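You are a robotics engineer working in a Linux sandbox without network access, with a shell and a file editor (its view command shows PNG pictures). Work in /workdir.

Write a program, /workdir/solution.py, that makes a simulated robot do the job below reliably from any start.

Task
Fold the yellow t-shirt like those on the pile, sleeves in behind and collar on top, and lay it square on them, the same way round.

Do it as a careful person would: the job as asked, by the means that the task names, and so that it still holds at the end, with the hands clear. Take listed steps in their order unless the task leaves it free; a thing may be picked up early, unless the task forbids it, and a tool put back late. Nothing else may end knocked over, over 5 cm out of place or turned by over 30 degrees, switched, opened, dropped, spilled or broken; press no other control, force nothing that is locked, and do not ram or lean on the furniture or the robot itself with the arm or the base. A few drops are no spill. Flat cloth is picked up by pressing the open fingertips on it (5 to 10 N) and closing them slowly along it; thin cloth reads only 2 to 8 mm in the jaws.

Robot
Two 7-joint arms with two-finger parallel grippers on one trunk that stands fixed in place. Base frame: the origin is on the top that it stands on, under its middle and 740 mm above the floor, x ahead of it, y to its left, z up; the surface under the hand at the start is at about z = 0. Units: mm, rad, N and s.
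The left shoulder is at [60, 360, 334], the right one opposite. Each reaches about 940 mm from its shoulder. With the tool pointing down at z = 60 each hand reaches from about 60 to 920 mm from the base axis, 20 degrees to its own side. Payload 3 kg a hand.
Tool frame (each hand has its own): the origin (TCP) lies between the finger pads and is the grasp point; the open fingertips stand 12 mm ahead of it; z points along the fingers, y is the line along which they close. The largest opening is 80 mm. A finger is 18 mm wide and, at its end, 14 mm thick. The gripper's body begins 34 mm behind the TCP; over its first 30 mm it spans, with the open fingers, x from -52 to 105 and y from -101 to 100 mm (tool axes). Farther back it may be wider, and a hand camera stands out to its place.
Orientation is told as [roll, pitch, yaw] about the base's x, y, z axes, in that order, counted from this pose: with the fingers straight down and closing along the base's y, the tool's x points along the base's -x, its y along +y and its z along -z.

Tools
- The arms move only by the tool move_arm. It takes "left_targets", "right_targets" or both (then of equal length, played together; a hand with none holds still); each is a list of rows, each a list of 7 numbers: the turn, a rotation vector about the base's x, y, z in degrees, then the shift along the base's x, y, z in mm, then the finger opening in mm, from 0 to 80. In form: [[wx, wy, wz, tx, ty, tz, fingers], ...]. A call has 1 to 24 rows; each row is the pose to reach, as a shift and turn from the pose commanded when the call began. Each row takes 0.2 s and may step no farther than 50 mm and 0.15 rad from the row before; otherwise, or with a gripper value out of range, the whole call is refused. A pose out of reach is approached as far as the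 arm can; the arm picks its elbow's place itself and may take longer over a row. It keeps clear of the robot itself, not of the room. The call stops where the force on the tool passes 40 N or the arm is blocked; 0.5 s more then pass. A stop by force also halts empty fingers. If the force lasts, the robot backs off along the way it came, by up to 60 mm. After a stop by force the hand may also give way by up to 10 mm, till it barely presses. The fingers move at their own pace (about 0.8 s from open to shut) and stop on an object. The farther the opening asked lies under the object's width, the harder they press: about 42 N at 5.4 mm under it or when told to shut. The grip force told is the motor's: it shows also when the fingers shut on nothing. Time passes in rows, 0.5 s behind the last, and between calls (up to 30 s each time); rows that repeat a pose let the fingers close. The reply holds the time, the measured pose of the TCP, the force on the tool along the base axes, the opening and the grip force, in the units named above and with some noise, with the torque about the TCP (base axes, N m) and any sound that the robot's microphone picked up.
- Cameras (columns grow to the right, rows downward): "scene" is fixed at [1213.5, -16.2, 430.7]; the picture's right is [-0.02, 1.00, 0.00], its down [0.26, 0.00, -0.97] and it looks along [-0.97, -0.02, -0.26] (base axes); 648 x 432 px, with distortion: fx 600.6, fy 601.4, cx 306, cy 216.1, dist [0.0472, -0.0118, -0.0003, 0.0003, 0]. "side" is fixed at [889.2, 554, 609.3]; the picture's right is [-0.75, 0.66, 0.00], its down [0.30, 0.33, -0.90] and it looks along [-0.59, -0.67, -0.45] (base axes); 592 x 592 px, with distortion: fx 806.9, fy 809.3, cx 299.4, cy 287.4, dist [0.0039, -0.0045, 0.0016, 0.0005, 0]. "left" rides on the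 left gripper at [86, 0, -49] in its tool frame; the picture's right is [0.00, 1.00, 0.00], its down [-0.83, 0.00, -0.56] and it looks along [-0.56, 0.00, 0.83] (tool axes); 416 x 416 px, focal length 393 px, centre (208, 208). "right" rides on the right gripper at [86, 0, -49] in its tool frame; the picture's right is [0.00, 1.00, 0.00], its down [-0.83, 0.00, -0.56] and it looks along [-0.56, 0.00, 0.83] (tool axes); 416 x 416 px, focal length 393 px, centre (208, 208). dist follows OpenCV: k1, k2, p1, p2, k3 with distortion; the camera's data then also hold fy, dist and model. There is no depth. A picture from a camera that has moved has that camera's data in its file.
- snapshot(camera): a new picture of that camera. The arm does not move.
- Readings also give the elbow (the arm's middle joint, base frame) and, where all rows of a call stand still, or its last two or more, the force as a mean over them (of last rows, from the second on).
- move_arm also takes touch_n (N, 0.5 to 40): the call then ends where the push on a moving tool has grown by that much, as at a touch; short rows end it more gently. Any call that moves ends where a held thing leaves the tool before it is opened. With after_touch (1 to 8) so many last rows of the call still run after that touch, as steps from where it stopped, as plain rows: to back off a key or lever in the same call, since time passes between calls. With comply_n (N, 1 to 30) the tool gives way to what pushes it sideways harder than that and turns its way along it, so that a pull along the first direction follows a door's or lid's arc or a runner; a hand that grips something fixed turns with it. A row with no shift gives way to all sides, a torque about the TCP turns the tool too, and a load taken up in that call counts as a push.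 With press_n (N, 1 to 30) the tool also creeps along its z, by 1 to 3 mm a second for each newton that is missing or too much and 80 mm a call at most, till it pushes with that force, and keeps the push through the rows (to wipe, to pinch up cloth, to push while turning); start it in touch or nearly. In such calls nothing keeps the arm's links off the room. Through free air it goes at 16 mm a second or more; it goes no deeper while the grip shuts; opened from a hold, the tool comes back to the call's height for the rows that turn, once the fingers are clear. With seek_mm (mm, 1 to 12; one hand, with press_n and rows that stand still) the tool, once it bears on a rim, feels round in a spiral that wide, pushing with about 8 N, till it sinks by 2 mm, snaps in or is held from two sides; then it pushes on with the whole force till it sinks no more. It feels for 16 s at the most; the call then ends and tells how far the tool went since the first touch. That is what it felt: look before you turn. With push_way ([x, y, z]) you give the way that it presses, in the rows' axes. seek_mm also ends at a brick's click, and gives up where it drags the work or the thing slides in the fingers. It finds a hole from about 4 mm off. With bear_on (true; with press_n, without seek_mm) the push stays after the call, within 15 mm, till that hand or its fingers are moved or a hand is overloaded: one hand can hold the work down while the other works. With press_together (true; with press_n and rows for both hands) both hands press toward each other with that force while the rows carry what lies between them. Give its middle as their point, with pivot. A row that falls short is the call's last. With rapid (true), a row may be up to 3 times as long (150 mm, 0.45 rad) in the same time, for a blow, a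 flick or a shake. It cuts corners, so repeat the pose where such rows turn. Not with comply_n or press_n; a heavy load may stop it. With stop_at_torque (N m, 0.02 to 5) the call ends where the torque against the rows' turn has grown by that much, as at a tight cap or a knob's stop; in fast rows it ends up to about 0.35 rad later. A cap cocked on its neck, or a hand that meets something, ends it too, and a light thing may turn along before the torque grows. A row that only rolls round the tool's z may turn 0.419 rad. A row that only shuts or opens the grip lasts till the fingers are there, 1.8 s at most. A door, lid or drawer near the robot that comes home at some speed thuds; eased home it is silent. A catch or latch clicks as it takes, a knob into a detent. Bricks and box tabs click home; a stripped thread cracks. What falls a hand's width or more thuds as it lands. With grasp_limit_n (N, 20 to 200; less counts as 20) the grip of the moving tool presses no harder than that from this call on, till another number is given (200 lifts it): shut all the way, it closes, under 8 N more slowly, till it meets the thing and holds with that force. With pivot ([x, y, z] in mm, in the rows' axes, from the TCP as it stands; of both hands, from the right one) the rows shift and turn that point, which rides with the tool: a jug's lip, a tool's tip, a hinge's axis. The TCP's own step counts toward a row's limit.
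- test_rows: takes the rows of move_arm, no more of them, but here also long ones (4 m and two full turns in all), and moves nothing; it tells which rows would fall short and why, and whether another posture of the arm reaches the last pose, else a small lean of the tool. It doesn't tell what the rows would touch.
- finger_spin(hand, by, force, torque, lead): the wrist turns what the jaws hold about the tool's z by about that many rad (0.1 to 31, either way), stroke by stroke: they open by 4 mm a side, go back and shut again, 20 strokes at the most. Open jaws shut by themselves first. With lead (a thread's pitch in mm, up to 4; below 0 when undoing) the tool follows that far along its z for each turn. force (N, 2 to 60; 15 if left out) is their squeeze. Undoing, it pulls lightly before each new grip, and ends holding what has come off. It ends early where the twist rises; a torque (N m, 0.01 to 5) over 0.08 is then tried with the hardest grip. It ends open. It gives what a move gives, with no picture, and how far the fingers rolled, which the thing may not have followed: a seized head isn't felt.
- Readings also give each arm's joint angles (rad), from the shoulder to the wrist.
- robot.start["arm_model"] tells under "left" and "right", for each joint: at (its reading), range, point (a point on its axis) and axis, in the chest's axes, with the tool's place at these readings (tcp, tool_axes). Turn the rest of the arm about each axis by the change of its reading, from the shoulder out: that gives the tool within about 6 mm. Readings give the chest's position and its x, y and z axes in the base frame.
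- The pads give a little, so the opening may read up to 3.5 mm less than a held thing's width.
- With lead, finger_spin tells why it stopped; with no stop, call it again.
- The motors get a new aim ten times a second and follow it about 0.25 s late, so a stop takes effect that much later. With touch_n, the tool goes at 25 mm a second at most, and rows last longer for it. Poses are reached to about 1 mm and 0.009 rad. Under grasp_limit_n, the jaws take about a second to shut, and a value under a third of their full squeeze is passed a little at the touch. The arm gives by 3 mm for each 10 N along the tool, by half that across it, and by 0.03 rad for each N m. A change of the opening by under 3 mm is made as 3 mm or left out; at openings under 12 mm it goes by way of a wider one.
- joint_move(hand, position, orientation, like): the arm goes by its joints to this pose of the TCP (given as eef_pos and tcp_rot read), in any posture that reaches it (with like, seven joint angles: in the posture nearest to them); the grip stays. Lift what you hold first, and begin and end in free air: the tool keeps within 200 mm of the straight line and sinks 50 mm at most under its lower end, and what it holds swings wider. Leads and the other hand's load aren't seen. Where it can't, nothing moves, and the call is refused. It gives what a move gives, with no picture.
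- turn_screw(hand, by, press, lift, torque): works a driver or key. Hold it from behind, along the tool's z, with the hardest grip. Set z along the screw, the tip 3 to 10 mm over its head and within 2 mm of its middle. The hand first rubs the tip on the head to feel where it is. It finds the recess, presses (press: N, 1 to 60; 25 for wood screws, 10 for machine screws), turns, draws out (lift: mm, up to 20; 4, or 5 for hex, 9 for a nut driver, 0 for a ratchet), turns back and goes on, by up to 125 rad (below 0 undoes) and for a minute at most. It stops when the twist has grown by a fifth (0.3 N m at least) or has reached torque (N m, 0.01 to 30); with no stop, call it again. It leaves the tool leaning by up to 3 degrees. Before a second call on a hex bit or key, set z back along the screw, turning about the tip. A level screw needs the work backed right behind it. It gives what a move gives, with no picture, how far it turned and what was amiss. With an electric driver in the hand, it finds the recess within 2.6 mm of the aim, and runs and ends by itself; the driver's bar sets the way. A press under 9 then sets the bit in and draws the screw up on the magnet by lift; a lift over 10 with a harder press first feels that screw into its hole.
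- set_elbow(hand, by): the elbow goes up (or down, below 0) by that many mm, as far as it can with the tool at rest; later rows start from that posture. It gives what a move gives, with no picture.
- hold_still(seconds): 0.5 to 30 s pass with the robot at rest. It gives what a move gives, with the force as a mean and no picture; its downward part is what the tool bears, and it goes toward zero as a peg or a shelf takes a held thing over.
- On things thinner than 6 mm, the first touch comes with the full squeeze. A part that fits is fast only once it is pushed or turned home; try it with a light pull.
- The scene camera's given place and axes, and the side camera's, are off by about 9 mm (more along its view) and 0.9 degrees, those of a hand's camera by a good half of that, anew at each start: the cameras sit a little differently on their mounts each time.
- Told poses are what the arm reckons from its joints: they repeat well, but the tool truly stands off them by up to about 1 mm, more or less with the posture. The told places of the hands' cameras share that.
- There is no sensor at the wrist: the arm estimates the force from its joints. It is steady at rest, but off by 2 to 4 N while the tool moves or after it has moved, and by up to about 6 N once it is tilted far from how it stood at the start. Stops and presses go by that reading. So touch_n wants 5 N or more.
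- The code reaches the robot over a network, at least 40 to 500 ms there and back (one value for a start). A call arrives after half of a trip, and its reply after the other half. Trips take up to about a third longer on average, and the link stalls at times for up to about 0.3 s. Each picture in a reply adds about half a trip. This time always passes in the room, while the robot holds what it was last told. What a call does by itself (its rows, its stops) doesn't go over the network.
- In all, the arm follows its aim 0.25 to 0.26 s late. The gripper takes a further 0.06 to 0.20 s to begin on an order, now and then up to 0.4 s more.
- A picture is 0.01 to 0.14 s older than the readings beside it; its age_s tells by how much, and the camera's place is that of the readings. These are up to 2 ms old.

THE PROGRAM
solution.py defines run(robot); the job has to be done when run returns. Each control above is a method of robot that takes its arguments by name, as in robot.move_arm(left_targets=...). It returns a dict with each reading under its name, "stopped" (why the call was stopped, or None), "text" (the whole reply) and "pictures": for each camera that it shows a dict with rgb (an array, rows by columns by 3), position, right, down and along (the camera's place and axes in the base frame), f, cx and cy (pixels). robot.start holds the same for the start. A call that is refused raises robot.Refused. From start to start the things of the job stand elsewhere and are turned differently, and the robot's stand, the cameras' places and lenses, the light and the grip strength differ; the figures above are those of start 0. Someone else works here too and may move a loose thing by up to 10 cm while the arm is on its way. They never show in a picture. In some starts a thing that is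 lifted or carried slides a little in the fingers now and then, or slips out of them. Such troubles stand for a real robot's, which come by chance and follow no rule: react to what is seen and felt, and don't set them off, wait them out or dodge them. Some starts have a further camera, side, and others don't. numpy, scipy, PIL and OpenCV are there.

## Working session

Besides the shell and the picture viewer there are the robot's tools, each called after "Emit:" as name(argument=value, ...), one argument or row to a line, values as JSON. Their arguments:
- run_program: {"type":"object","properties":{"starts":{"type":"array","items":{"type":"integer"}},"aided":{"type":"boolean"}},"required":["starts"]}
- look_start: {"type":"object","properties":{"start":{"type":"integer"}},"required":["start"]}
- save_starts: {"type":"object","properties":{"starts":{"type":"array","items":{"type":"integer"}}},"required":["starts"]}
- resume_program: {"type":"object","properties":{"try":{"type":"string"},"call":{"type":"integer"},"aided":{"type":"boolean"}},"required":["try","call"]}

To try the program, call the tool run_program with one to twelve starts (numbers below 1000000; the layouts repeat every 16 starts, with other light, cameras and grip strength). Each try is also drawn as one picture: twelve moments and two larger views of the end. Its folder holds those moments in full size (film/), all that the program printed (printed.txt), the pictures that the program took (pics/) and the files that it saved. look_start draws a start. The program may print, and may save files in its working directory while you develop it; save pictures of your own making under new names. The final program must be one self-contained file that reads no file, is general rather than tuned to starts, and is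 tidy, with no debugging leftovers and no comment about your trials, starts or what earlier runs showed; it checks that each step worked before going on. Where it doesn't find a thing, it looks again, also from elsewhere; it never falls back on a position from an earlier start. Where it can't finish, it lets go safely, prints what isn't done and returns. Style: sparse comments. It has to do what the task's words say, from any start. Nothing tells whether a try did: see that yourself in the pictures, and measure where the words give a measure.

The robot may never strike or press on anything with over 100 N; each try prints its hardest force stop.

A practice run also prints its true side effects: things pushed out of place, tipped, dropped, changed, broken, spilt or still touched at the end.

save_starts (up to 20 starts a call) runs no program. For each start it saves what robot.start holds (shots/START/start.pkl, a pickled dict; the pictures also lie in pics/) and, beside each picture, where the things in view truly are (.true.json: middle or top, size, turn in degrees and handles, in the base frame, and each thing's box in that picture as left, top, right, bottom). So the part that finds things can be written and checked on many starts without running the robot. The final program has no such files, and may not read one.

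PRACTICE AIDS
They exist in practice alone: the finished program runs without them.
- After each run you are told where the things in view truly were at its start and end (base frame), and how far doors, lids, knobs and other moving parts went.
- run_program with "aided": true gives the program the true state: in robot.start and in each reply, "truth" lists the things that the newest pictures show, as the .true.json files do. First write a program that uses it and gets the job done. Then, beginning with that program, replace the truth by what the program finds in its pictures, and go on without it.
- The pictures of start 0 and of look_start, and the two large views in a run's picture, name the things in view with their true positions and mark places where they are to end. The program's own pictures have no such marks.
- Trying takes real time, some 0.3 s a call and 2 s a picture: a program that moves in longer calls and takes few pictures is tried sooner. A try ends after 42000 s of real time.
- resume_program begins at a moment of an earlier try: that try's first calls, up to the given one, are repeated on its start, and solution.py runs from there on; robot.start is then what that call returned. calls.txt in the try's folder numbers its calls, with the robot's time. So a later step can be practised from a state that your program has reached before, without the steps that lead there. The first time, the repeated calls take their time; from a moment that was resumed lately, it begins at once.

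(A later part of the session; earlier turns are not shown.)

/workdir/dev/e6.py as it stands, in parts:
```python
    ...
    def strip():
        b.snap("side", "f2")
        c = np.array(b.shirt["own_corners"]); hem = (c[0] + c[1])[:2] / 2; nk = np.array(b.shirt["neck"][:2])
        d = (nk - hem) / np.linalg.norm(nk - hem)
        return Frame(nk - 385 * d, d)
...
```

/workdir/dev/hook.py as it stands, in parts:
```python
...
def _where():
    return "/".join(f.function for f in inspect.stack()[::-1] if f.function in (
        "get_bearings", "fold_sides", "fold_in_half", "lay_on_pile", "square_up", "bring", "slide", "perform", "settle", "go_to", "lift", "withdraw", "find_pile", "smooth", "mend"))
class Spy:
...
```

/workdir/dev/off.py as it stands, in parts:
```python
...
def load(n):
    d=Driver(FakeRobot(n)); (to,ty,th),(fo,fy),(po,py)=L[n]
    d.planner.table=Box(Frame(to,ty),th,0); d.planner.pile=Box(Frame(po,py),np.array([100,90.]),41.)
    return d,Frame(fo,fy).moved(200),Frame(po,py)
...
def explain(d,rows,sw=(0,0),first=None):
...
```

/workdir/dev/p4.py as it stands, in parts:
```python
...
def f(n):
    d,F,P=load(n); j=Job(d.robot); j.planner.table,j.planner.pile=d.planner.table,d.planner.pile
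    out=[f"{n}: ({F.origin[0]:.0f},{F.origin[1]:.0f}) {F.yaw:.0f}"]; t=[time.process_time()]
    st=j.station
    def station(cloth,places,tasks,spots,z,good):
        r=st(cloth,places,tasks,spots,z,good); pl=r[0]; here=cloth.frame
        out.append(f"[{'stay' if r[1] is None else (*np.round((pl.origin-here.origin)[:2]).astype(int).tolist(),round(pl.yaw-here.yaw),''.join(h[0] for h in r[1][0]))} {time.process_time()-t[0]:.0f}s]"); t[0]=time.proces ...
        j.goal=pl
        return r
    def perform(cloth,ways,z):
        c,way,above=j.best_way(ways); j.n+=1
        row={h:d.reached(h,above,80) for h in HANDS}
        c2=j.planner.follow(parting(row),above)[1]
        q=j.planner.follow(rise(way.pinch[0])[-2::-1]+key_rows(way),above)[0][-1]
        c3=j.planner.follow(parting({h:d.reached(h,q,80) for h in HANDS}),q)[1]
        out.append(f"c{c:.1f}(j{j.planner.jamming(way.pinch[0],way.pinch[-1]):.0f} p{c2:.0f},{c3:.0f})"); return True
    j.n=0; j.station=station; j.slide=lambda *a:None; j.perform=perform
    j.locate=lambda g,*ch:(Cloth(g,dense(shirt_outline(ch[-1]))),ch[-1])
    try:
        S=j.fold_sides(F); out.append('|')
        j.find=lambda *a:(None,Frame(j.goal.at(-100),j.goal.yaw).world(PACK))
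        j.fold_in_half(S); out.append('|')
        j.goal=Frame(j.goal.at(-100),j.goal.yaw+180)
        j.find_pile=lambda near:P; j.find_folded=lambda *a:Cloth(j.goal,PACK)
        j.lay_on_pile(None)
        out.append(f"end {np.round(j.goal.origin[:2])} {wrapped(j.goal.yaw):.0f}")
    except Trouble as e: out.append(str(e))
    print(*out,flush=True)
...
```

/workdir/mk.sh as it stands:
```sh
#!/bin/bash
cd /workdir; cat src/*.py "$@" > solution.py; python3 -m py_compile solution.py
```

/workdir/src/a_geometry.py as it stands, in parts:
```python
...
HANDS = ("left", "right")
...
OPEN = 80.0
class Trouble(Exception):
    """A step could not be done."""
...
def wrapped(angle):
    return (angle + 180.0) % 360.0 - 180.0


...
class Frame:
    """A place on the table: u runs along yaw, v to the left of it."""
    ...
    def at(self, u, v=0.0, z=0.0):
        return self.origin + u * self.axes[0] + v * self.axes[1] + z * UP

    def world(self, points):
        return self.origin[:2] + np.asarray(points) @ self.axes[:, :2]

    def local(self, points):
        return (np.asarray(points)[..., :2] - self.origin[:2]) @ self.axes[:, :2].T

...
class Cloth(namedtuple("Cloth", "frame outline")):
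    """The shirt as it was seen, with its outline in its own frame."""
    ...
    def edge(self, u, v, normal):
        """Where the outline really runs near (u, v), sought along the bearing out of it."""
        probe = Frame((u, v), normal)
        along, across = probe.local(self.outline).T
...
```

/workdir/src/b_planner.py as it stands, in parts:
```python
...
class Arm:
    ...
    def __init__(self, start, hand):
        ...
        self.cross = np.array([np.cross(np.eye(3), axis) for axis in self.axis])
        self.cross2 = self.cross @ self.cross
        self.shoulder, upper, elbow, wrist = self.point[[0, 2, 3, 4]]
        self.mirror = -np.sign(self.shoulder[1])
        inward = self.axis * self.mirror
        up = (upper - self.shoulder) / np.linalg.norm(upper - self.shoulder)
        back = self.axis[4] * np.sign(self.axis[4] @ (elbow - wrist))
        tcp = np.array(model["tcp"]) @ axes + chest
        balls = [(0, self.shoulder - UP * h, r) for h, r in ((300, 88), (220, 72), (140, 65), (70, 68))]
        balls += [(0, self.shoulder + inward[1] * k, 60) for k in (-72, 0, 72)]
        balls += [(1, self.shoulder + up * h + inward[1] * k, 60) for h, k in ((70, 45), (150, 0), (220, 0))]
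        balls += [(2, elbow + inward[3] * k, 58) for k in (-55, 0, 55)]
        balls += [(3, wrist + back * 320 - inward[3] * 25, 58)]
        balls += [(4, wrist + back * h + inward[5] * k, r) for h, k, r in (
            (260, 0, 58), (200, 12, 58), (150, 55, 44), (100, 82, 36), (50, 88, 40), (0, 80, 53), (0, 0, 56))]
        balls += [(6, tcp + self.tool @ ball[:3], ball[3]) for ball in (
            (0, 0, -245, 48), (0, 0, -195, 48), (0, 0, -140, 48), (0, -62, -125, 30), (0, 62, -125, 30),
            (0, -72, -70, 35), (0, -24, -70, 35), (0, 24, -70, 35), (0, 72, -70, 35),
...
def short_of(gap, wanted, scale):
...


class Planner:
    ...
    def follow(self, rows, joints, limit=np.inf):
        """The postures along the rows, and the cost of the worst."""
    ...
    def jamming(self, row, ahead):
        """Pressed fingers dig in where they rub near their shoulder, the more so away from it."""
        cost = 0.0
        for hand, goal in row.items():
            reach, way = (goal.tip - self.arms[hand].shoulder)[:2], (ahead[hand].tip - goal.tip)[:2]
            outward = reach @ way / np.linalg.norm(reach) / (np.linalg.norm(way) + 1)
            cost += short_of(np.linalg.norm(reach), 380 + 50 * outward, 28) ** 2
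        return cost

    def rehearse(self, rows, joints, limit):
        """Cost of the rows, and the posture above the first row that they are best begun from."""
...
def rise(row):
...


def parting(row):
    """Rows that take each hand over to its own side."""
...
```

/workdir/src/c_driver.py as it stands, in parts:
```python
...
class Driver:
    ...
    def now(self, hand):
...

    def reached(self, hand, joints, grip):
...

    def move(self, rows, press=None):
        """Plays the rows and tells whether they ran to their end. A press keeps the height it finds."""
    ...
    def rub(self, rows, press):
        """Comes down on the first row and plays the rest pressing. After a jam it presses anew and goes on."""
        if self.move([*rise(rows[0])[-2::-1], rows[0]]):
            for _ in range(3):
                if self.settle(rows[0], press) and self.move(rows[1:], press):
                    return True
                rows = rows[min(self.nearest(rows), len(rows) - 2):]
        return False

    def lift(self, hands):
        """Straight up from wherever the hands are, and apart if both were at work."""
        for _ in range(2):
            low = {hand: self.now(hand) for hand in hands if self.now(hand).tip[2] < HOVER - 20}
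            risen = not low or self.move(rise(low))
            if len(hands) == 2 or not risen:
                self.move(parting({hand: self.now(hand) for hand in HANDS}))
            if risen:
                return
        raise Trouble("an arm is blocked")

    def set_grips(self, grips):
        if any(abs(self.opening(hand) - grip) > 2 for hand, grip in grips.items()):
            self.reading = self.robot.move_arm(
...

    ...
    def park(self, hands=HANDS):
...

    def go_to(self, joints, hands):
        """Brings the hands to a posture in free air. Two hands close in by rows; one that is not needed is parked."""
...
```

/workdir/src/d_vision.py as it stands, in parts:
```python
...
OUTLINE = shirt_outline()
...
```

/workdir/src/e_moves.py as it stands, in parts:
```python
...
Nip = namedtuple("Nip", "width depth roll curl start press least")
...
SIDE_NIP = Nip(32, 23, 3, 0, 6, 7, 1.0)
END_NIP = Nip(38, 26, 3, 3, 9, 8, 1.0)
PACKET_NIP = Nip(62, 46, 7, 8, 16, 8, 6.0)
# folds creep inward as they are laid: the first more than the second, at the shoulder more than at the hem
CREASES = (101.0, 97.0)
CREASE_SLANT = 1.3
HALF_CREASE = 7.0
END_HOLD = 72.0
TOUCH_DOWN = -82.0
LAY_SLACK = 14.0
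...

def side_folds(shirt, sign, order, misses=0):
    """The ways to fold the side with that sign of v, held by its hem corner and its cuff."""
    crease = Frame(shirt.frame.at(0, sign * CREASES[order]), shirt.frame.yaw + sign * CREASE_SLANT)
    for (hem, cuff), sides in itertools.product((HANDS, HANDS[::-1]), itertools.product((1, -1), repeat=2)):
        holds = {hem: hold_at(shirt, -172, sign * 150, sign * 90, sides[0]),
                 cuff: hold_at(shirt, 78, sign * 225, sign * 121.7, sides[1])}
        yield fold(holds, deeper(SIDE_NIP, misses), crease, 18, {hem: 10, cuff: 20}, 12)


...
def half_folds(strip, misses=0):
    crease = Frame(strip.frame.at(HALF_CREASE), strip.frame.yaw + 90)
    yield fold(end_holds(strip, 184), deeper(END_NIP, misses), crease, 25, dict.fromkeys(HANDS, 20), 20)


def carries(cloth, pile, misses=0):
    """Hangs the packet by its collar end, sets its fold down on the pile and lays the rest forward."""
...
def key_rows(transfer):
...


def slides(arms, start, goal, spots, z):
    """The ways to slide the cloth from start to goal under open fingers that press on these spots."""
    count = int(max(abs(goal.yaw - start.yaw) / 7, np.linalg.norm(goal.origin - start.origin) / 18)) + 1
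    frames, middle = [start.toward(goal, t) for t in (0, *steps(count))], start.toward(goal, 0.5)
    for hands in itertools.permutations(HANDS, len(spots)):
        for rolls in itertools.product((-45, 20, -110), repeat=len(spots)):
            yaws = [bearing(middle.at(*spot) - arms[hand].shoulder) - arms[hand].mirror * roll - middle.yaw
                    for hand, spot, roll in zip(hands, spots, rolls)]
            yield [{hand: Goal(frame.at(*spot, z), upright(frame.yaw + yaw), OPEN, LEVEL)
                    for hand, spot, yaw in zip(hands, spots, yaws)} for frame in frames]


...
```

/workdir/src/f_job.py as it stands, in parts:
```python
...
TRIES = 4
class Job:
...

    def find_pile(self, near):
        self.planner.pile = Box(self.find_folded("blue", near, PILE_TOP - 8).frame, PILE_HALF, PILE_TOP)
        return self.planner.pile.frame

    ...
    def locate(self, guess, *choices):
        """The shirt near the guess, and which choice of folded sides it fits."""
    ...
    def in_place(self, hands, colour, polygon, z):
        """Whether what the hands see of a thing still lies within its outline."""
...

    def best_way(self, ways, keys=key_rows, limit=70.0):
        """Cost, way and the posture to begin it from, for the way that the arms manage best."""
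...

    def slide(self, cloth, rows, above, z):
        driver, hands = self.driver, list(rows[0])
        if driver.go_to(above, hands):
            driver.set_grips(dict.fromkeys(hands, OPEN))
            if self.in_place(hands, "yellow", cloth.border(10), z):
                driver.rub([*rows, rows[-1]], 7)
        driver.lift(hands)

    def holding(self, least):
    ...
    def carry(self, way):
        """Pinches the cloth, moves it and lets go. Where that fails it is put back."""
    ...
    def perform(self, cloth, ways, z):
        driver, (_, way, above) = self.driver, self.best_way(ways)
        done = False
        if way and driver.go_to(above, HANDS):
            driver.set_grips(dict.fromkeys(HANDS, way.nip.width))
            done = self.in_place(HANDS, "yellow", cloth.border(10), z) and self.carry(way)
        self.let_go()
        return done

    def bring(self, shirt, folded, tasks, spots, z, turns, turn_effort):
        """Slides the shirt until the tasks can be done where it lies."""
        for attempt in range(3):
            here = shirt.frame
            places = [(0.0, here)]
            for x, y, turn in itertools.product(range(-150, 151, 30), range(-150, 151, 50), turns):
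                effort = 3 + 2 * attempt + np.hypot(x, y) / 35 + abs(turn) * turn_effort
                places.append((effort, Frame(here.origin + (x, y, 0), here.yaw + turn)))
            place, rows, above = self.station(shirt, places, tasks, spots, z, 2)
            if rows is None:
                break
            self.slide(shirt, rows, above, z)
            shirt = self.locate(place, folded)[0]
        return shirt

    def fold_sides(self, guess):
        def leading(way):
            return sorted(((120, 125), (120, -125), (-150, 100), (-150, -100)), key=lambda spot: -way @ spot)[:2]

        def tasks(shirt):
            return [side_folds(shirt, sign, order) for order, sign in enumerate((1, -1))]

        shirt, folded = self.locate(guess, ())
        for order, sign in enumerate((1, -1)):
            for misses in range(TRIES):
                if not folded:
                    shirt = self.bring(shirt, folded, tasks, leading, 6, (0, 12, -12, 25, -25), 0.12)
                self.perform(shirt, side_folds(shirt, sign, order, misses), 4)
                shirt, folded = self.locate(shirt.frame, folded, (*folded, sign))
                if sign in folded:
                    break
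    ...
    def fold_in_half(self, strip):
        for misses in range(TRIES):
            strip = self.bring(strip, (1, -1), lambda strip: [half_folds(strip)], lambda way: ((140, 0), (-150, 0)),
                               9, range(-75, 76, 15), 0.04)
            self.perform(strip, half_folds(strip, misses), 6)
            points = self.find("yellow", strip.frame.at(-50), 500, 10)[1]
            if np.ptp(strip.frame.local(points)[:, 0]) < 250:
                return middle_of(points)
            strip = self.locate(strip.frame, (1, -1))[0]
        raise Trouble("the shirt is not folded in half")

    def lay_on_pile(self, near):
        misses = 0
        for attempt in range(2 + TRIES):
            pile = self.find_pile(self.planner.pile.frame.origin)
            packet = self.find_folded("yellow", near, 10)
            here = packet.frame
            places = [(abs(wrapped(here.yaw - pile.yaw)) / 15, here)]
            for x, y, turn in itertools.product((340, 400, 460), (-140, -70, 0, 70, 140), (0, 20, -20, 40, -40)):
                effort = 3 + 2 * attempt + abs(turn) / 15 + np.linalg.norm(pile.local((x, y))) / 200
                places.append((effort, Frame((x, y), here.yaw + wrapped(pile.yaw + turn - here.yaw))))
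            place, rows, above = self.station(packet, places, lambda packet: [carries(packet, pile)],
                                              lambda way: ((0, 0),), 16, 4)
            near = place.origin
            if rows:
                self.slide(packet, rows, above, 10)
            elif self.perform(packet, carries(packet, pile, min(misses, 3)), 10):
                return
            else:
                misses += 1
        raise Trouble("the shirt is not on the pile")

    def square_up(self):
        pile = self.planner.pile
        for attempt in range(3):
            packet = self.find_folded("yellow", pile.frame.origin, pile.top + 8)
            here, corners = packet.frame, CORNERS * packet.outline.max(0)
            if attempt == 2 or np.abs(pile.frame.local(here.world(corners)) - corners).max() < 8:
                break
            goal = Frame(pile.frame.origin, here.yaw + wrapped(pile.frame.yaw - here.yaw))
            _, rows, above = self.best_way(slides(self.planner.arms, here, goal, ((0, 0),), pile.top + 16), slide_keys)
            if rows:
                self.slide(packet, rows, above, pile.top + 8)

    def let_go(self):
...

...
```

```bash
cd /workdir && cp -r src src_016 && python3 - <<'EOF'
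import re
def sub(f,a,b,n=1):
    s=open(f).read(); assert s.count(a)==n,(f,a,s.count(a)); open(f,'w').write(s.replace(a,b))
B,C,D,E,F=['src/'+x for x in ('b_planner.py','c_driver.py','d_vision.py','e_moves.py','f_job.py')]
sub(B,"((300, 88), (220, 72), (140, 65), (70, 68))","((300, 95), (220, 84), (140, 62), (70, 64))")
sub(B,"inward[1] * k, 60) for k in (-72, 0, 72)]","inward[1] * k, 64) for k in (-72, 0, 72)]")
sub(B,'''            cost += short_of(np.linalg.norm(reach), 380 + 50 * outward, 28) ** 2
''','''            cost += short_of(np.linalg.norm(reach), 385 + 60 * outward, 28) ** 2 * (goal.tip[2] < 30)
''')
sub(B,'"""Pressed fingers dig in where they rub near their shoulder, the more so away from it."""','"""Pressed fingers dig into the table where they rub near their shoulder, the more so away from it."""')

sub(C,'''        """Comes down on the first row and plays the rest pressing. After a jam it presses anew and goes on."""
        if self.move([*rise(rows[0])[-2::-1], rows[0]]):''','''        """Comes down on the first row and plays the rest pressing. After a jam it presses anew and goes on."""
        if self.move([rise(rows[0])[0], rows[0]]):''')
sub(C,'''            if risen:
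                return
        raise Trouble("an arm is blocked")
''','''            if risen:
                return
        if min(self.now(hand).tip[2] for hand in HANDS) < 90:
            raise Trouble("an arm is blocked")
        self.park()
''')

sub(E,"END_NIP = Nip(38, 26, 3, 3, 9, 8, 1.0)","END_NIP = Nip(44, 32, 3, 3, 9, 8, 1.0)")
sub(E,"PACKET_NIP = Nip(62, 46, 7, 8, 16, 8, 6.0)","PACKET_NIP = Nip(66, 51, 7, 8, 16, 8, 6.0)")
sub(E,"CREASES = (101.0, 97.0)\nCREASE_SLANT = 1.3\nHALF_CREASE = 7.0","CREASES = (100.0, 96.0)\nCREASE_SLANT = 2.2\nHALF_CREASE = 15.0")
sub(E,"TOUCH_DOWN = -82.0","TOUCH_DOWN = -77.0")
sub(E,'''    crease = Frame(strip.frame.at(HALF_CREASE), strip.frame.yaw + 90)
''','''    ends = [strip.edge(u, side * END_HOLD, normal)[0] for u, normal in ((184, 0), (-200, 180)) for side in (1, -1)]
    crease = Frame(strip.frame.at(np.mean(ends) + HALF_CREASE), strip.frame.yaw + 90)
''')
sub(E,"abs(goal.yaw - start.yaw) / 7, np.linalg.norm(goal.origin - start.origin) / 18)","abs(goal.yaw - start.yaw) / 6, np.linalg.norm(goal.origin - start.origin) / 14)")

sub(F,'''    def slide(self, cloth, rows, above, z):
        driver, hands = self.driver, list(rows[0])
        if driver.go_to(above, hands):
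            driver.set_grips(dict.fromkeys(hands, OPEN))
            if self.in_place(hands, "yellow", cloth.border(10), z):
                driver.rub([*rows, rows[-1]], 7)
        driver.lift(hands)
''','''    def approach(self, cloth, row, above, z):
        """Brings the hands close over a row, and tells whether the cloth still lies where it was seen."""
        if not self.driver.go_to(above, list(row)):
            return False
        self.driver.set_grips({hand: goal.grip for hand, goal in row.items()})
        return self.driver.move(rise(row)[-2:0:-1]) and self.in_place(list(row), "yellow", cloth.border(10), z + 5)

    def slide(self, cloth, rows, above, z):
        if self.approach(cloth, rows[0], above, z):
            self.driver.rub([*rows, rows[-1]], 7)
        self.driver.lift(list(rows[0]))
''')
sub(F,'''        driver, (_, way, above) = self.driver, self.best_way(ways)
        done = False
        if way and driver.go_to(above, HANDS):
            driver.set_grips(dict.fromkeys(HANDS, way.nip.width))
            done = self.in_place(HANDS, "yellow", cloth.border(10), z) and self.carry(way)
        self.let_go()
        return done
''','''        _, way, above = self.best_way(ways)
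        done = bool(way) and self.approach(cloth, way.pinch[0], above, z) and self.carry(way)
        self.let_go()
        return done
''')
sub(F,'''    def bring(self, shirt, folded, tasks, spots, z, turns, turn_effort):
        """Slides the shirt until the tasks can be done where it lies."""
        for attempt in range(3):
            here = shirt.frame
            places = [(0.0, here)]
            for x, y, turn in itertools.product(range(-150, 151, 30), range(-150, 151, 50), turns):
                effort = 3 + 2 * attempt + np.hypot(x, y) / 35 + abs(turn) * turn_effort
                places.append((effort, Frame(here.origin + (x, y, 0), here.yaw + turn)))
''','''    def bring(self, shirt, folded, misses, tasks, spots, z, turns, turn_effort):
        """Slides the shirt until the tasks can be done where it lies; after misses it rather tries elsewhere."""
        self.find_pile()
        for attempt in range(3):
            here = shirt.frame
            places = [(0.0 if attempt else 3.0 * misses ** 2, here)]
            for x, y, turn in itertools.product(range(-150, 151, 30), range(-150, 151, 50), turns):
                effort = 3 + 2 * attempt + np.hypot(x, y) / 35 + abs(turn) * turn_effort
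                if x or y or turn:
                    places.append((effort, Frame(here.origin + (x, y, 0), here.yaw + turn)))
''')
sub(F,'''        def leading(way):
            return sorted(((120, 125), (120, -125), (-150, 100), (-150, -100)), key=lambda spot: -way @ spot)[:2]

        def tasks(shirt):
            return [side_folds(shirt, sign, order) for order, sign in enumerate((1, -1))]

        shirt, folded = self.locate(guess, ())
        for order, sign in enumerate((1, -1)):
            for misses in range(TRIES):
                if not folded:
                    shirt = self.bring(shirt, folded, tasks, leading, 6, (0, 12, -12, 25, -25), 0.12)
                self.perform(shirt, side_folds(shirt, sign, order, misses), 4)
''','''        def leading(way):
            spots = [(u, sign * (20 if sign in folded else v)) for u, v in ((120, 125), (-150, 100)) for sign in SIDES]
            return sorted(spots, key=lambda spot: -way @ spot)[:2]

        def tasks(shirt):
            return [side_folds(shirt, sign) for sign in SIDES if sign not in folded]

        shirt, folded = self.locate(guess, ())
        for sign in SIDES:
            for misses in range(TRIES):
                if misses or not folded:
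                    shirt = self.bring(shirt, folded, misses, tasks, leading, 6, (0, 12, -12, 25, -25), 0.12)
                self.perform(shirt, side_folds(shirt, sign, misses), 4)
''')
sub(F,'''            strip = self.bring(strip, (1, -1), lambda strip: [half_folds(strip)], lambda way: ((140, 0), (-150, 0)),
                               9, range(-75, 76, 15), 0.04)''','''            strip = self.bring(strip, SIDES, misses, lambda strip: [half_folds(strip)],
                               lambda way: ((140, 0), (-150, 0)), 9, range(-75, 76, 15), 0.04)''')
sub(F,"strip = self.locate(strip.frame, (1, -1))[0]","strip = self.locate(strip.frame, SIDES)[0]")
sub(E,"CREASES = (100.0, 96.0)","CREASES = {1: 100.0, -1: 96.0}\nSIDES = tuple(CREASES)")
sub(E,"def side_folds(shirt, sign, order, misses=0):","def side_folds(shirt, sign, misses=0):")
sub(E,"sign * CREASES[order]","sign * CREASES[sign]")
sub(F,'''    def find_pile(self, near):
        self.planner.pile''','''    def find_pile(self, near=None):
        near = self.planner.pile.frame.origin if self.planner.pile else near
        self.planner.pile''')
sub(F,"pile = self.find_pile(self.planner.pile.frame.origin)","pile = self.find_pile()")
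sub(F,'''            if attempt == 2 or np.abs(pile.frame.local(here.world(corners)) - corners).max() < 8:
                break
            goal = Frame(pile.frame.origin, here.yaw + wrapped(pile.frame.yaw - here.yaw))
            _, rows, above = self.best_way(slides(self.planner.arms, here, goal, ((0, 0),), pile.top + 16), slide_keys)
            if rows:
                self.slide(packet, rows, above, pile.top + 8)
''','''            if attempt == 2 or np.abs(pile.frame.local(here.world(corners)) - corners).max() < 16:
                break
            goal = Frame(pile.frame.origin, here.yaw + wrapped(pile.frame.yaw - here.yaw))
            ways = slides(self.planner.arms, here, goal, ((0, 0),), pile.top + 16)
            _, rows, above = self.best_way(ways, slide_keys, 15)
            if rows:
                self.slide(packet, rows, above, pile.top + 8)
        border = pile.frame.local(packet.border())
        if np.abs(np.r_[border.max(0), -border.min(0), np.ptp(border, axis=0) / 2 * 2] - np.r_[pile.half, pile.half, 2 * pile.half]).max() > 25:
            raise Trouble("the shirt does not lie square on the pile")
''')
sub(F,'''        if np.abs(np.r_[border.max(0), -border.min(0), np.ptp(border, axis=0) / 2 * 2] - np.r_[pile.half, pile.half, 2 * pile.half]).max() > 25:
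''','''        excess = np.array([border.max(0), -border.min(0)]) - pile.half
        if max(np.abs(excess).max(), np.abs(excess.sum(0)).max()) > 25:
''')
sub('dev/hook.py','"bring", "slide",','"bring", "approach", "slide",')
sub('dev/p4.py',"j.n=0; j.station","j.find_pile=lambda near=None:P; j.n=0; j.station")
sub('dev/p4.py',"j.find_pile=lambda near:P; ","")
EOF
./mk.sh && OMP_NUM_THREADS=1 timeout 560 python3 dev/p4.py
```

```text
1: (390,-105) -14 [(0, 0, 12, 'lr') 7s] [stay 3s] c0.5(j0 p0,0) c1.9(j0 p0,0) | [(0, 0, -45, 'rl') 13s] [stay 1s] c2.0(j0 p0,0) | [(19, -108, -133, 'l') 2s] [stay 1s] c2.3(j0 p0,0) end [ 340. -140.] 0
0: (299,-42) 53 [(150, 0, 0, 'rl') 48s] [stay 4s] c2.4(j0 p5,92) c1.0(j0 p0,0) | [(-60, -50, 0, 'lr') 11s] [stay 1s] c1.6(j0 p0,0) | [(131, 32, 137, 'l') 2s] [stay 1s] c2.1(j0 p0,0) end [ 460. -140.] 10
2: (270,-56) 64 [(150, 0, -25, 'rl') 42s] [stay 3s] c5.1(j0 p1,1) c2.1(j0 p0,1) | [(0, 0, -60, 'rl') 14s] [stay 1s] c1.6(j0 p0,0) | [(13, -121, -91, 'l') 2s] [stay 1s] c2.2(j0 p0,0) end [ 340. -140.] 68
4: (404,-54) 15 [stay 2s] c1.3(j1 p0,0) c1.0(j0 p0,0) | [(0, 0, -30, 'rl') 5s] [stay 0s] c1.8(j0 p0,0) | [(32, -111, -133, 'l') 1s] [stay 0s] c1.5(j0 p0,0) end [ 340. -140.] 32
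3: (284,3) -173 [stay 4s] c0.7(j0 p0,0) c1.0(j0 p0,0) | [(120, -100, -45, 'rl') 76s] [stay 1s] c6.6(j5 p0,0) | [(-23, 159, -165, 'l') 4s] [stay 0s] c1.3(j0 p0,0) end [460.   0.] 157
6: (423,17) 13 [stay 3s] c1.1(j1 p0,0) c0.7(j0 p0,0) | [stay 5s] c4.3(j0 p0,1) | [(75, -135, -180, 'l') 2s] [stay 1s] c1.0(j0 p0,0) end [ 400. -140.] 13
5: (418,-42) 9 [stay 1s] c0.2(j0 p0,0) c0.6(j0 p0,0) | [stay 2s] c3.4(j0 p0,0) | [(21, -83, 149, 'l') 45s] [stay 17s] c13.0(j0 p0,0) end [ 340. -140.] -22
7: (345,19) 4 [(30, 0, 0, 'rl') 5s] [stay 3s] c1.7(j1 p0,0) c0.5(j0 p0,0) | [(30, 0, 0, 'lr') 6s] [stay 0s] c1.7(j0 p0,0) | [(34, -152, -162, 'l') 1s] [stay 0s] c1.1(j0 p0,0) end [ 340. -140.] 22
9: (324,-54) 163 [stay 4s] c7.2(j0 p0,0) c1.2(j0 p1,0) | [(90, -50, -45, 'lr') 18s] [stay 1s] c1.7(j0 p0,0) | [(-1, 192, -125, 'l') 2s] [stay 0s] c3.8(j0 p0,1) end [460.   0.] 173
8: (270,-51) 164 [(30, 50, 0, 'lr') 14s] [stay 2s] c2.6(j0 p0,0) c1.9(j0 p2,0) | [(90, -100, -45, 'rl') 42s] [stay 1s] c3.2(j1 p0,0) | [(22, 189, -125, 'l') 4s] [stay 0s] c3.5(j0 p0,1) end [460.   0.] 174
11: (291,-38) 8 [(90, 0, 0, 'rl') 22s] [stay 3s] c1.2(j1 p0,0) c0.5(j0 p0,0) | [(0, 0, 60, 'rl') 24s] [stay 1s] c3.5(j0 p0,0) | [(-4, -10, 140, 'l') 2s] [stay 0s] c1.2(j0 p0,0) end [ 340. -140.] 28
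10: (364,-86) 30 [(60, 0, 0, 'rl') 13s] [stay 2s] c1.6(j0 p0,0) c1.5(j0 p1,0) | [(-30, 0, 30, 'rl') 12s] [stay 1s] c1.9(j0 p0,0) | [(-3, 32, 95, 'l') 49s] [stay 42s] c18.9(j0 p0,0) end [ 340. -140.] -25
12: (289,-43) 15 [(90, -50, 0, 'rl') 21s] [stay 2s] c2.5(j1 p0,0) c1.4(j0 p1,0) | [(0, 0, 60, 'rl') 20s] [stay 1s] c2.1(j0 p0,0) | [(-12, 49, 138, 'l') 2s] [stay 1s] c1.9(j0 p0,0) end [ 340. -140.] 33
14: (374,-2) -18 [(60, 50, 0, 'lr') 13s] [stay 3s] c1.1(j0 p0,0) c0.5(j0 p0,0) | [stay 5s] c6.0(j0 p0,1) | [(1, -219, -138, 'r') 2s] [stay 0s] c0.8(j0 p0,0) end [ 340. -140.] 24
13: (361,44) 14 [(60, 0, 0, 'rl') 9s] [stay 3s] c1.9(j2 p0,0) c0.7(j0 p0,0) | [stay 4s] c1.9(j0 p0,0) | [(136, -90, 131, 'l') 36s] [stay 1s] c9.6(j0 p0,0) end [460. -70.] -35
15: (320,-104) 27 [(90, -50, 0, 'rl') 19s] [stay 2s] c2.1(j0 p3,0) c1.2(j0 p1,1) | [(0, 0, 45, 'rl') 16s] [stay 1s] c2.2(j0 p0,0) | [(-39, 249, 148, 'l') 30s] [stay 1s] c7.7(j0 p0,1) end [340.   0.] 40
```

```bash
cd /workdir && cat > dev/p6.py <<'EOF'
exec(open('/workdir/dev/off.py').read())
def dense(p,n=40): return np.vstack([a+(b-a)*np.arange(0,1,2/np.linalg.norm(b-a))[:,None] for a,b in zip(p,np.roll(p,-1,0))])
PACK=dense(np.array([(95,88),(95,-88),(-95,-88),(-95,88.)]))
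for n,yaw in ((10,-25),(5,-22)):
    d,F,P=load(n); w=next(carries(Cloth(Frame((340,-140),yaw),PACK),P))
    c,above=d.planner.rehearse(key_rows(w),d.rest,70); print(n,c)
    explain(d,[*rise(w.pinch[0])[-2::-1],*key_rows(w)][18:],first=d.planner.follow([*rise(w.pinch[0])[-2::-1],*key_rows(w)][:18],above)[0][-1])
d,F,P=load(0); j=Job(d.robot); j.planner.table,j.planner.pile=d.planner.table,d.planner.pile
c,way,above=j.best_way(side_folds(Cloth(Frame(F.origin+(150,0,0),F.yaw),dense(OUTLINE)),1))
q=j.planner.follow(rise(way.pinch[0])[-2::-1]+key_rows(way),above)[0][-1]
explain(d,parting({h:d.reached(h,q,80) for h in HANDS}),first=q)
EOF
OMP_NUM_THREADS=1 python3 dev/p6.py
```

```text
10 18.890884152553173
 0 c   1.1 |l [ 249 -277  208] e  0 r[ 1 -3  0] q[ 0.7  0.8  0.7  1.4  0.   1.3 -0.8] sw70 cr0.0@22 |r [ 188 -407  208] e  0 r[-12  -3   0] q[-0.5 -0.7  0.1  3.   0.1  1.5 -1.7] sw-12 cr0.0@19
 1 c   0.7 |l [ 236 -338  208] e  0 r[ 8 -5  0] q[ 0.8  1.1  0.7  0.9  0.   1.6 -0.7] sw41 cr0.0@32 |r [ 175 -468  208] e  0 r[-5 -2  0] q[-0.7 -0.7 -0.   3.  -0.1  1.4 -1.8] sw9 cr0.0@6
 2 c   1.0 |l [ 226 -387  208] e  0 r[  5 -11   0] q[ 1.   1.2  0.7  0.6  0.   1.6 -0.7] sw15 cr0.0@30 |r [ 165 -517  208] e  0 r[-2  1 -1] q[-0.8 -0.6 -0.1  2.9 -0.2  1.4 -1.9] sw19 cr0.0@6
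 3 c   1.7 |l [ 219 -419  208] e  0 r[ -1 -15  -1] q[ 1.   1.2  0.6  0.6  0.   1.4 -0.7] sw15 cr0.0@26 |r [ 158 -550  208] e  0 r[-2  1 -1] q[-0.8 -0.5 -0.1  2.9 -0.2  1.3 -2. ] sw25 cr0.0@6
 4 c   2.2 |l [ 216 -438  208] e  0 r[ -6 -17  -1] q[ 1.   1.2  0.6  0.6 -0.   1.4 -0.7] sw15 cr0.0@26 |r [ 155 -568  208] e  0 r[-2  1  0] q[-0.8 -0.5 -0.2  2.8 -0.3  1.3 -2. ] sw26 cr0.0@6
 5 c   2.5 |l [ 214 -447  208] e  0 r[-10 -17  -1] q[ 1.1  1.2  0.6  0.6 -0.   1.3 -0.6] sw14 cr0.0@26 |r [ 153 -578  208] e  0 r[-2  1  0] q[-0.8 -0.5 -0.2  2.8 -0.3  1.3 -2. ] sw26 cr0.0@6
 6 c   2.5 |l [ 214 -447  208] e  0 r[-10 -17  -1] q[ 1.1  1.2  0.6  0.6 -0.   1.3 -0.6] sw14 cr0.0@26 |r [ 153 -578  208] e  0 r[-2  1  0] q[-0.8 -0.5 -0.2  2.8 -0.3  1.3 -2. ] sw25 cr0.0@6
 7 c   2.4 |l [ 214 -447  194] e  0 r[ -9 -17   0] q[ 1.1  1.2  0.6  0.6 -0.   1.3 -0.7] sw15 cr0.0@19 |r [ 153 -578  194] e  0 r[-1  0  0] q[-0.8 -0.4 -0.2  2.8 -0.3  1.3 -2. ] sw26 cr0.0@6
 8 c   3.1 |l [ 225 -452  175] e  0 r[ -8 -20   0] q[ 1.   1.3  0.6  0.6 -0.   1.2 -0.7] sw15 cr0.0@19 |r [ 164 -583  175] e  0 r[-1  0  0] q[-0.8 -0.4 -0.2  2.8 -0.3  1.2 -2. ] sw21 cr0.0@6
 9 c   4.1 |l [ 247 -463  162] e  0 r[-11 -23   0] q[ 1.   1.3  0.6  0.6 -0.   1.1 -0.7] sw15 cr0.0@19 |r [ 186 -593  162] e  0 r[-1  0  0] q[-0.8 -0.3 -0.2  2.8 -0.2  1.1 -2. ] sw16 cr0.0@6
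10 c   5.2 |l [ 268 -472  146] e  0 r[-13 -25   0] q[ 1.   1.3  0.6  0.6 -0.   1.  -0.8] sw15 cr0.0@18 |r [ 207 -603  146] e  0 r[0 0 0] q[-0.8 -0.2 -0.2  2.8 -0.2  1.  -2. ] sw10 cr0.0@6
11 c   6.6 |l [ 287 -481  127] e  0 r[-16 -28   0] q[ 1.   1.4  0.6  0.6 -0.1  0.9 -0.8] sw15 cr0.0@18 |r [ 226 -612  127] e  0 r[0 0 0] q[-0.8 -0.1 -0.2  2.7 -0.2  1.  -2. ] sw5 cr0.0@6
12 c   8.1 |l [ 303 -489  106] e  0 r[-20 -30   1] q[ 1.   1.4  0.6  0.6 -0.1  0.8 -0.8] sw15 cr0.0@18 |r [ 242 -619  106] e  0 r[-1  0  0] q[-0.7 -0.  -0.2  2.7 -0.1  0.9 -2. ] sw0 cr0.0@6
13 c   9.4 |l [ 317 -495   83] e  0 r[-26 -30   1] q[ 1.   1.4  0.5  0.6 -0.1  0.6 -0.8] sw14 cr0.0@18 |r [ 256 -626   83] e  0 r[-1  1  0] q[-0.7  0.1 -0.2  2.7 -0.1  0.8 -2. ] sw-4 cr0.0@6
14 c  11.1 |l [ 327 -500   59] e  0 r[-38 -26   1] q[ 1.1  1.5  0.3  0.6 -0.2  0.5 -0.7] sw9 cr0.0@0 |r [ 266 -631   59] e  0 r[0 0 0] q[-0.7  0.2 -0.1  2.7 -0.1  0.7 -2. ] sw-8 cr0.0@0
15 c  18.9 |l [ 333 -503   61] e  7 r[-21 -38  -4] q[ 1.   1.5  0.6  0.6 -0.1  0.5 -0.9] sw15 cr0.0@0 |r [ 272 -633   61] e  0 r[0 0 0] q[-0.8  0.1 -0.1  2.7 -0.   0.6 -2. ] sw-6 cr0.0@0
16 c   9.2 |l [ 361 -516   61] e 44 r[-16 -20  -1] q[ 1.1  1.4  0.4  0.6 -0.2  0.7 -0.8] sw10 cr0.0@0 |r [ 301 -647   61] e  0 r[0 1 0] q[-0.8  0.1 -0.1  2.7  0.1  0.4 -2.1] sw-4 cr0.0@0
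17 c  16.0 |l [ 399 -534   61] e 63 r[-20 -23  -1] q[ 1.   1.4  0.4  0.6 -0.2  0.6 -0.8] sw11 cr0.0@0 |r [ 339 -664   61] e  0 r[0 0 0] q[-0.8  0.2 -0.1  2.6  0.2  0.5 -2.1] sw-4 cr0.0@0
18 c  13.1 |l [ 414 -541  127] e 54 r[-31 -20   1] q[ 1.1  1.4  0.2  0.6 -0.3  0.5 -0.7] sw6 cr0.0@0 |r [ 353 -671  127] e  0 r[1 0 0] q[-0.7  0.1 -0.1  2.6  0.1  0.6 -2.1] sw-1 cr0.0@0
19 c  12.1 |l [ 414 -541  185] e 48 r[-31 -21   1] q[ 1.1  1.3  0.3  0.6 -0.3  0.6 -0.7] sw7 cr0.0@18 |r [ 353 -671  185] e  0 r[1 0 0] q[-0.7 -0.1 -0.1  2.5  0.1  0.8 -2. ] sw3 cr0.0@6
20 c  12.1 |l [ 414 -541  240] e 46 r[-32 -21   1] q[ 1.1  1.2  0.3  0.6 -0.3  0.7 -0.7] sw7 cr0.0@18 |r [ 353 -671  240] e  0 r[0 0 0] q[-0.7 -0.2 -0.1  2.5  0.1  1.  -2. ] sw5 cr0.0@6
5 12.961437606976457
 0 c   1.7 |l [ 280 -259  208] e  0 r[0 0 0] q[ 0.9  0.6  0.2  1.4  0.3  1.4 -0.9] sw24 cr0.0@0 |r [ 226 -392  208] e  0 r[-14   4   4] q[-2.4  1.   2.   2.9 -0.4  1.6 -0.9] sw247 cr0.2@45
 1 c   1.3 |l [ 277 -314  208] e  0 r[-1 -1  0] q[ 1.   0.8  0.2  1.1  0.2  1.5 -0.9] sw21 cr0.0@0 |r [ 223 -448  208] e  0 r[-16  -2   0] q[-2.5  1.   1.9  2.8 -0.5  1.7 -1.1] sw256 cr0.1@47
 2 c   0.1 |l [ 275 -359  208] e  0 r[-3 -2  0] q[ 1.1  1.1  0.2  0.7  0.2  1.6 -0.8] sw10 cr0.0@0 |r [ 221 -493  208] e  0 r[-1  0  0] q[-2.7  1.1  2.   2.8 -0.7  1.7 -1.1] sw278 cr0.0@49
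 3 c   0.5 |l [ 273 -389  208] e  0 r[-7 -6  0] q[ 1.1  1.1  0.2  0.6  0.2  1.5 -0.8] sw6 cr0.0@0 |r [ 219 -523  208] e  0 r[1 0 0] q[-2.7  1.1  2.   2.8 -0.7  1.7 -1.2] sw278 cr0.0@0
 4 c   1.0 |l [ 272 -406  208] e  0 r[-11  -8   0] q[ 1.1  1.1  0.2  0.6  0.2  1.4 -0.7] sw6 cr0.0@0 |r [ 218 -539  208] e  0 r[0 0 0] q[-2.7  1.1  1.9  2.7 -0.8  1.7 -1.2] sw275 cr0.0@0
 5 c   1.3 |l [ 272 -414  208] e  0 r[-12 -10   0] q[ 1.1  1.1  0.2  0.6  0.2  1.4 -0.7] sw6 cr0.0@0 |r [ 218 -548  208] e  0 r[0 0 0] q[-2.7  1.1  1.9  2.7 -0.8  1.7 -1.2] sw273 cr0.0@0
 6 c   1.3 |l [ 272 -414  208] e  0 r[-12 -10   0] q[ 1.1  1.1  0.2  0.6  0.2  1.4 -0.7] sw6 cr0.0@0 |r [ 218 -548  208] e  0 r[0 0 0] q[-2.7  1.1  1.9  2.7 -0.8  1.7 -1.2] sw273 cr0.0@0
 7 c   1.3 |l [ 272 -414  194] e  0 r[-12  -9   0] q[ 1.1  1.2  0.2  0.6  0.2  1.4 -0.7] sw6 cr0.0@0 |r [ 218 -548  194] e  0 r[0 0 0] q[-2.7  1.1  1.9  2.7 -0.8  1.7 -1.2] sw272 cr0.0@0
 8 c   1.5 |l [ 283 -419  175] e  0 r[-14 -10   0] q[ 1.1  1.2  0.2  0.6  0.2  1.3 -0.8] sw6 cr0.0@0 |r [ 229 -553  175] e  0 r[0 0 0] q[-2.6  1.   1.8  2.7 -0.8  1.6 -1.2] sw269 cr0.0@0
 9 c   2.1 |l [ 306 -428  162] e  0 r[-17 -11   0] q[ 1.1  1.2  0.2  0.6  0.2  1.2 -0.8] sw5 cr0.0@0 |r [ 252 -562  162] e  0 r[0 0 0] q[-2.6  1.   1.7  2.7 -0.9  1.6 -1.2] sw265 cr0.0@0
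10 c   2.9 |l [ 327 -437  146] e  0 r[-20 -13   0] q[ 1.1  1.2  0.2  0.6  0.2  1.1 -0.8] sw5 cr0.0@0 |r [ 273 -570  146] e  0 r[0 0 0] q[-2.5  1.   1.7  2.6 -0.9  1.5 -1.2] sw260 cr0.0@0
11 c   3.8 |l [ 346 -445  127] e  0 r[-23 -15   0] q[ 1.1  1.3  0.2  0.6  0.1  1.  -0.8] sw4 cr0.0@0 |r [ 292 -578  127] e  0 r[0 0 0] q[-2.4  1.   1.6  2.6 -0.9  1.4 -1.2] sw256 cr0.0@0
12 c   4.8 |l [ 363 -451  106] e  0 r[-26 -16   0] q[ 1.1  1.3  0.1  0.6  0.1  0.9 -0.8] sw4 cr0.0@0 |r [ 309 -585  106] e  0 r[0 0 0] q[-2.3  1.   1.5  2.5 -1.   1.4 -1.2] sw253 cr0.0@0
13 c   5.9 |l [ 377 -457   83] e  0 r[-29 -18   0] q[ 1.1  1.4  0.1  0.6  0.1  0.8 -0.8] sw3 cr0.0@0 |r [ 323 -590   83] e  0 r[0 0 0] q[-2.2  1.   1.4  2.5 -1.   1.3 -1.2] sw251 cr0.0@0
14 c   7.3 |l [ 387 -461   59] e  0 r[-32 -20   1] q[ 1.1  1.4  0.1  0.6  0.1  0.7 -0.8] sw3 cr0.0@0 |r [ 334 -595   59] e  0 r[0 0 0] q[-2.2  1.   1.3  2.5 -1.1  1.3 -1.1] sw250 cr0.0@0
15 c  13.0 |l [ 394 -464   61] e  4 r[-18 -31  -3] q[ 1.   1.4  0.3  0.6  0.2  0.7 -1. ] sw8 cr0.0@0 |r [ 340 -597   61] e  0 r[0 0 0] q[-2.2  1.   1.3  2.5 -1.1  1.2 -1.1] sw253 cr0.0@0
16 c   6.8 |l [ 423 -475   61] e 36 r[-14 -17   0] q[ 1.1  1.4  0.1  0.6  0.1  0.8 -0.9] sw3 cr0.0@0 |r [ 369 -609   61] e  0 r[0 0 0] q[-2.2  1.1  1.3  2.5 -1.3  1.  -1.1] sw259 cr0.0@0
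17 c  12.9 |l [ 462 -491   61] e 54 r[-19 -21  -1] q[ 1.1  1.4  0.1  0.6  0.1  0.6 -0.9] sw4 cr0.0@0 |r [ 408 -625   61] e 10 r[1 3 1] q[-2.1  1.1  1.3  2.4 -1.3  1.  -1. ] sw250 cr0.0@159
18 c  10.7 |l [ 476 -497  127] e 44 r[-30 -18   1] q[ 1.1  1.3 -0.   0.6  0.   0.6 -0.8] sw-0 cr0.0@0 |r [ 423 -631  127] e 13 r[3 4 1] q[-2.2  1.   1.5  2.4 -1.2  1.1 -1. ] sw249 cr0.0@159
19 c  10.0 |l [ 476 -497  185] e 40 r[-30 -18   1] q[ 1.1  1.3 -0.   0.6  0.   0.7 -0.8] sw-0 cr0.0@0 |r [ 423 -631  185] e 13 r[3 4 1] q[-2.2  1.   1.7  2.4 -1.1  1.2 -1.1] sw249 cr0.0@159
20 c   9.6 |l [ 476 -497  240] e 38 r[-31 -18   1] q[ 1.1  1.2 -0.   0.6  0.   0.7 -0.8] sw-0 cr0.0@0 |r [ 423 -631  240] e  0 r[0 0 0] q[-2.3  1.   1.8  2.3 -0.9  1.3 -1.2] sw247 cr0.0@0
 0 c  18.3 |l [ 358 -148  244] e 65 r[-4 -6  5] q[ 1.7  0.4 -0.7  1.9  0.8  0.9 -1.7] sw-55 cr2.9@21 |r [531 -43 246] e 28 r[ 5  2 12] q[ 0.7  0.3 -0.1  1.8  0.   1.3  0.4] sw-4 cr1.9@15
 1 c  36.3 |l [ 358 -114  249] e 95 r[-4 -6  8] q[ 1.7  0.3 -0.7  2.   0.8  0.9 -1.7] sw-52 cr4.5@21 |r [530 -60 251] e 42 r[ 6  3 25] q[ 0.7  0.3 -0.1  1.8  0.   1.4  0.6] sw-5 cr3.1@15
 2 c  61.1 |l [358 -79 254] e124 r[-4 -5 13] q[ 1.7  0.3 -0.7  2.   0.7  0.9 -1.8] sw-48 cr6.8@21 |r [529 -77 256] e 56 r[ 7  3 39] q[ 0.7  0.3 -0.1  1.8  0.   1.4  0.8] sw-6 cr5.5@15
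 3 c  92.0 |l [358 -45 259] e151 r[-1 -5 20] q[ 1.7  0.3 -0.7  2.   0.7  1.  -1.9] sw-44 cr10.8@19 |r [528 -94 261] e 68 r[ 6  5 51] q[ 0.7  0.3 -0.1  1.8  0.1  1.4  1. ] sw-7 cr9.2@15
 4 c   0.1 |l [358 -11 264] e  1 r[-2  0 35] q[ 1.8 -0.3 -0.9  2.4  0.2  0.9 -2. ] sw65 cr0.0@29 |r [ 527 -111  266] e  1 r[ 0  2 69] q[ 0.7  0.2 -0.2  1.9  0.1  1.3  1.2] sw-9 cr0.0@35
 5 c   0.0 |l [358  24 269] e  0 r[ 0  0 39] q[ 1.7 -0.3 -0.9  2.5  0.1  0.9 -2.1] sw87 cr0.0@0 |r [ 526 -128  271] e  0 r[ 0  0 71] q[ 0.7  0.1 -0.2  2.   0.1  1.3  1.2] sw-8 cr0.0@0
 6 c   0.0 |l [358  58 275] e  0 r[ 0  0 40] q[ 1.6 -0.4 -0.9  2.5 -0.   1.  -2.1] sw112 cr0.0@0 |r [ 525 -145  276] e  0 r[ 0  0 71] q[ 0.7  0.1 -0.2  2.   0.   1.3  1.2] sw-6 cr0.0@0
 7 c   0.0 |l [358  92 280] e  0 r[ 0  0 40] q[ 1.5 -0.5 -0.9  2.6 -0.1  1.  -2.1] sw135 cr0.0@0 |r [ 524 -162  280] e  0 r[ 0  0 72] q[ 0.6  0.1 -0.3  2.   0.   1.3  1.2] sw-5 cr0.0@0
 8 c   0.0 |l [358 127 285] e  0 r[ 0  0 39] q[ 1.4 -0.6 -0.9  2.6 -0.2  1.1 -2.1] sw154 cr0.0@0 |r [ 523 -179  285] e  0 r[ 0  0 72] q[ 0.6  0.  -0.3  2.1  0.   1.3  1.2] sw-3 cr0.0@0
 9 c   0.0 |l [358 161 290] e  0 r[ 0  0 37] q[ 1.3 -0.7 -0.8  2.6 -0.2  1.1 -2.1] sw172 cr0.0@0 |r [ 522 -196  290] e  0 r[ 0  0 73] q[ 0.6  0.  -0.3  2.1  0.   1.3  1.2] sw-1 cr0.0@0
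10 c   0.0 |l [358 196 295] e  0 r[ 0  0 35] q[ 1.2 -0.8 -0.8  2.6 -0.3  1.2 -2. ] sw187 cr0.0@0 |r [ 521 -213  295] e  0 r[ 0  0 74] q[ 0.6 -0.  -0.3  2.1 -0.   1.3  1.2] sw0 cr0.0@0
11 c   0.0 |l [358 230 300] e  0 r[ 0  0 32] q[ 1.2 -0.8 -0.8  2.6 -0.3  1.3 -2. ] sw201 cr0.0@0 |r [ 520 -230  300] e  0 r[ 0  0 74] q[ 0.6 -0.  -0.3  2.1 -0.   1.3  1.1] sw2 cr0.0@0
```

```bash
cd /workdir && ./mk.sh dev/hook.py
```

```text
(no output)
```

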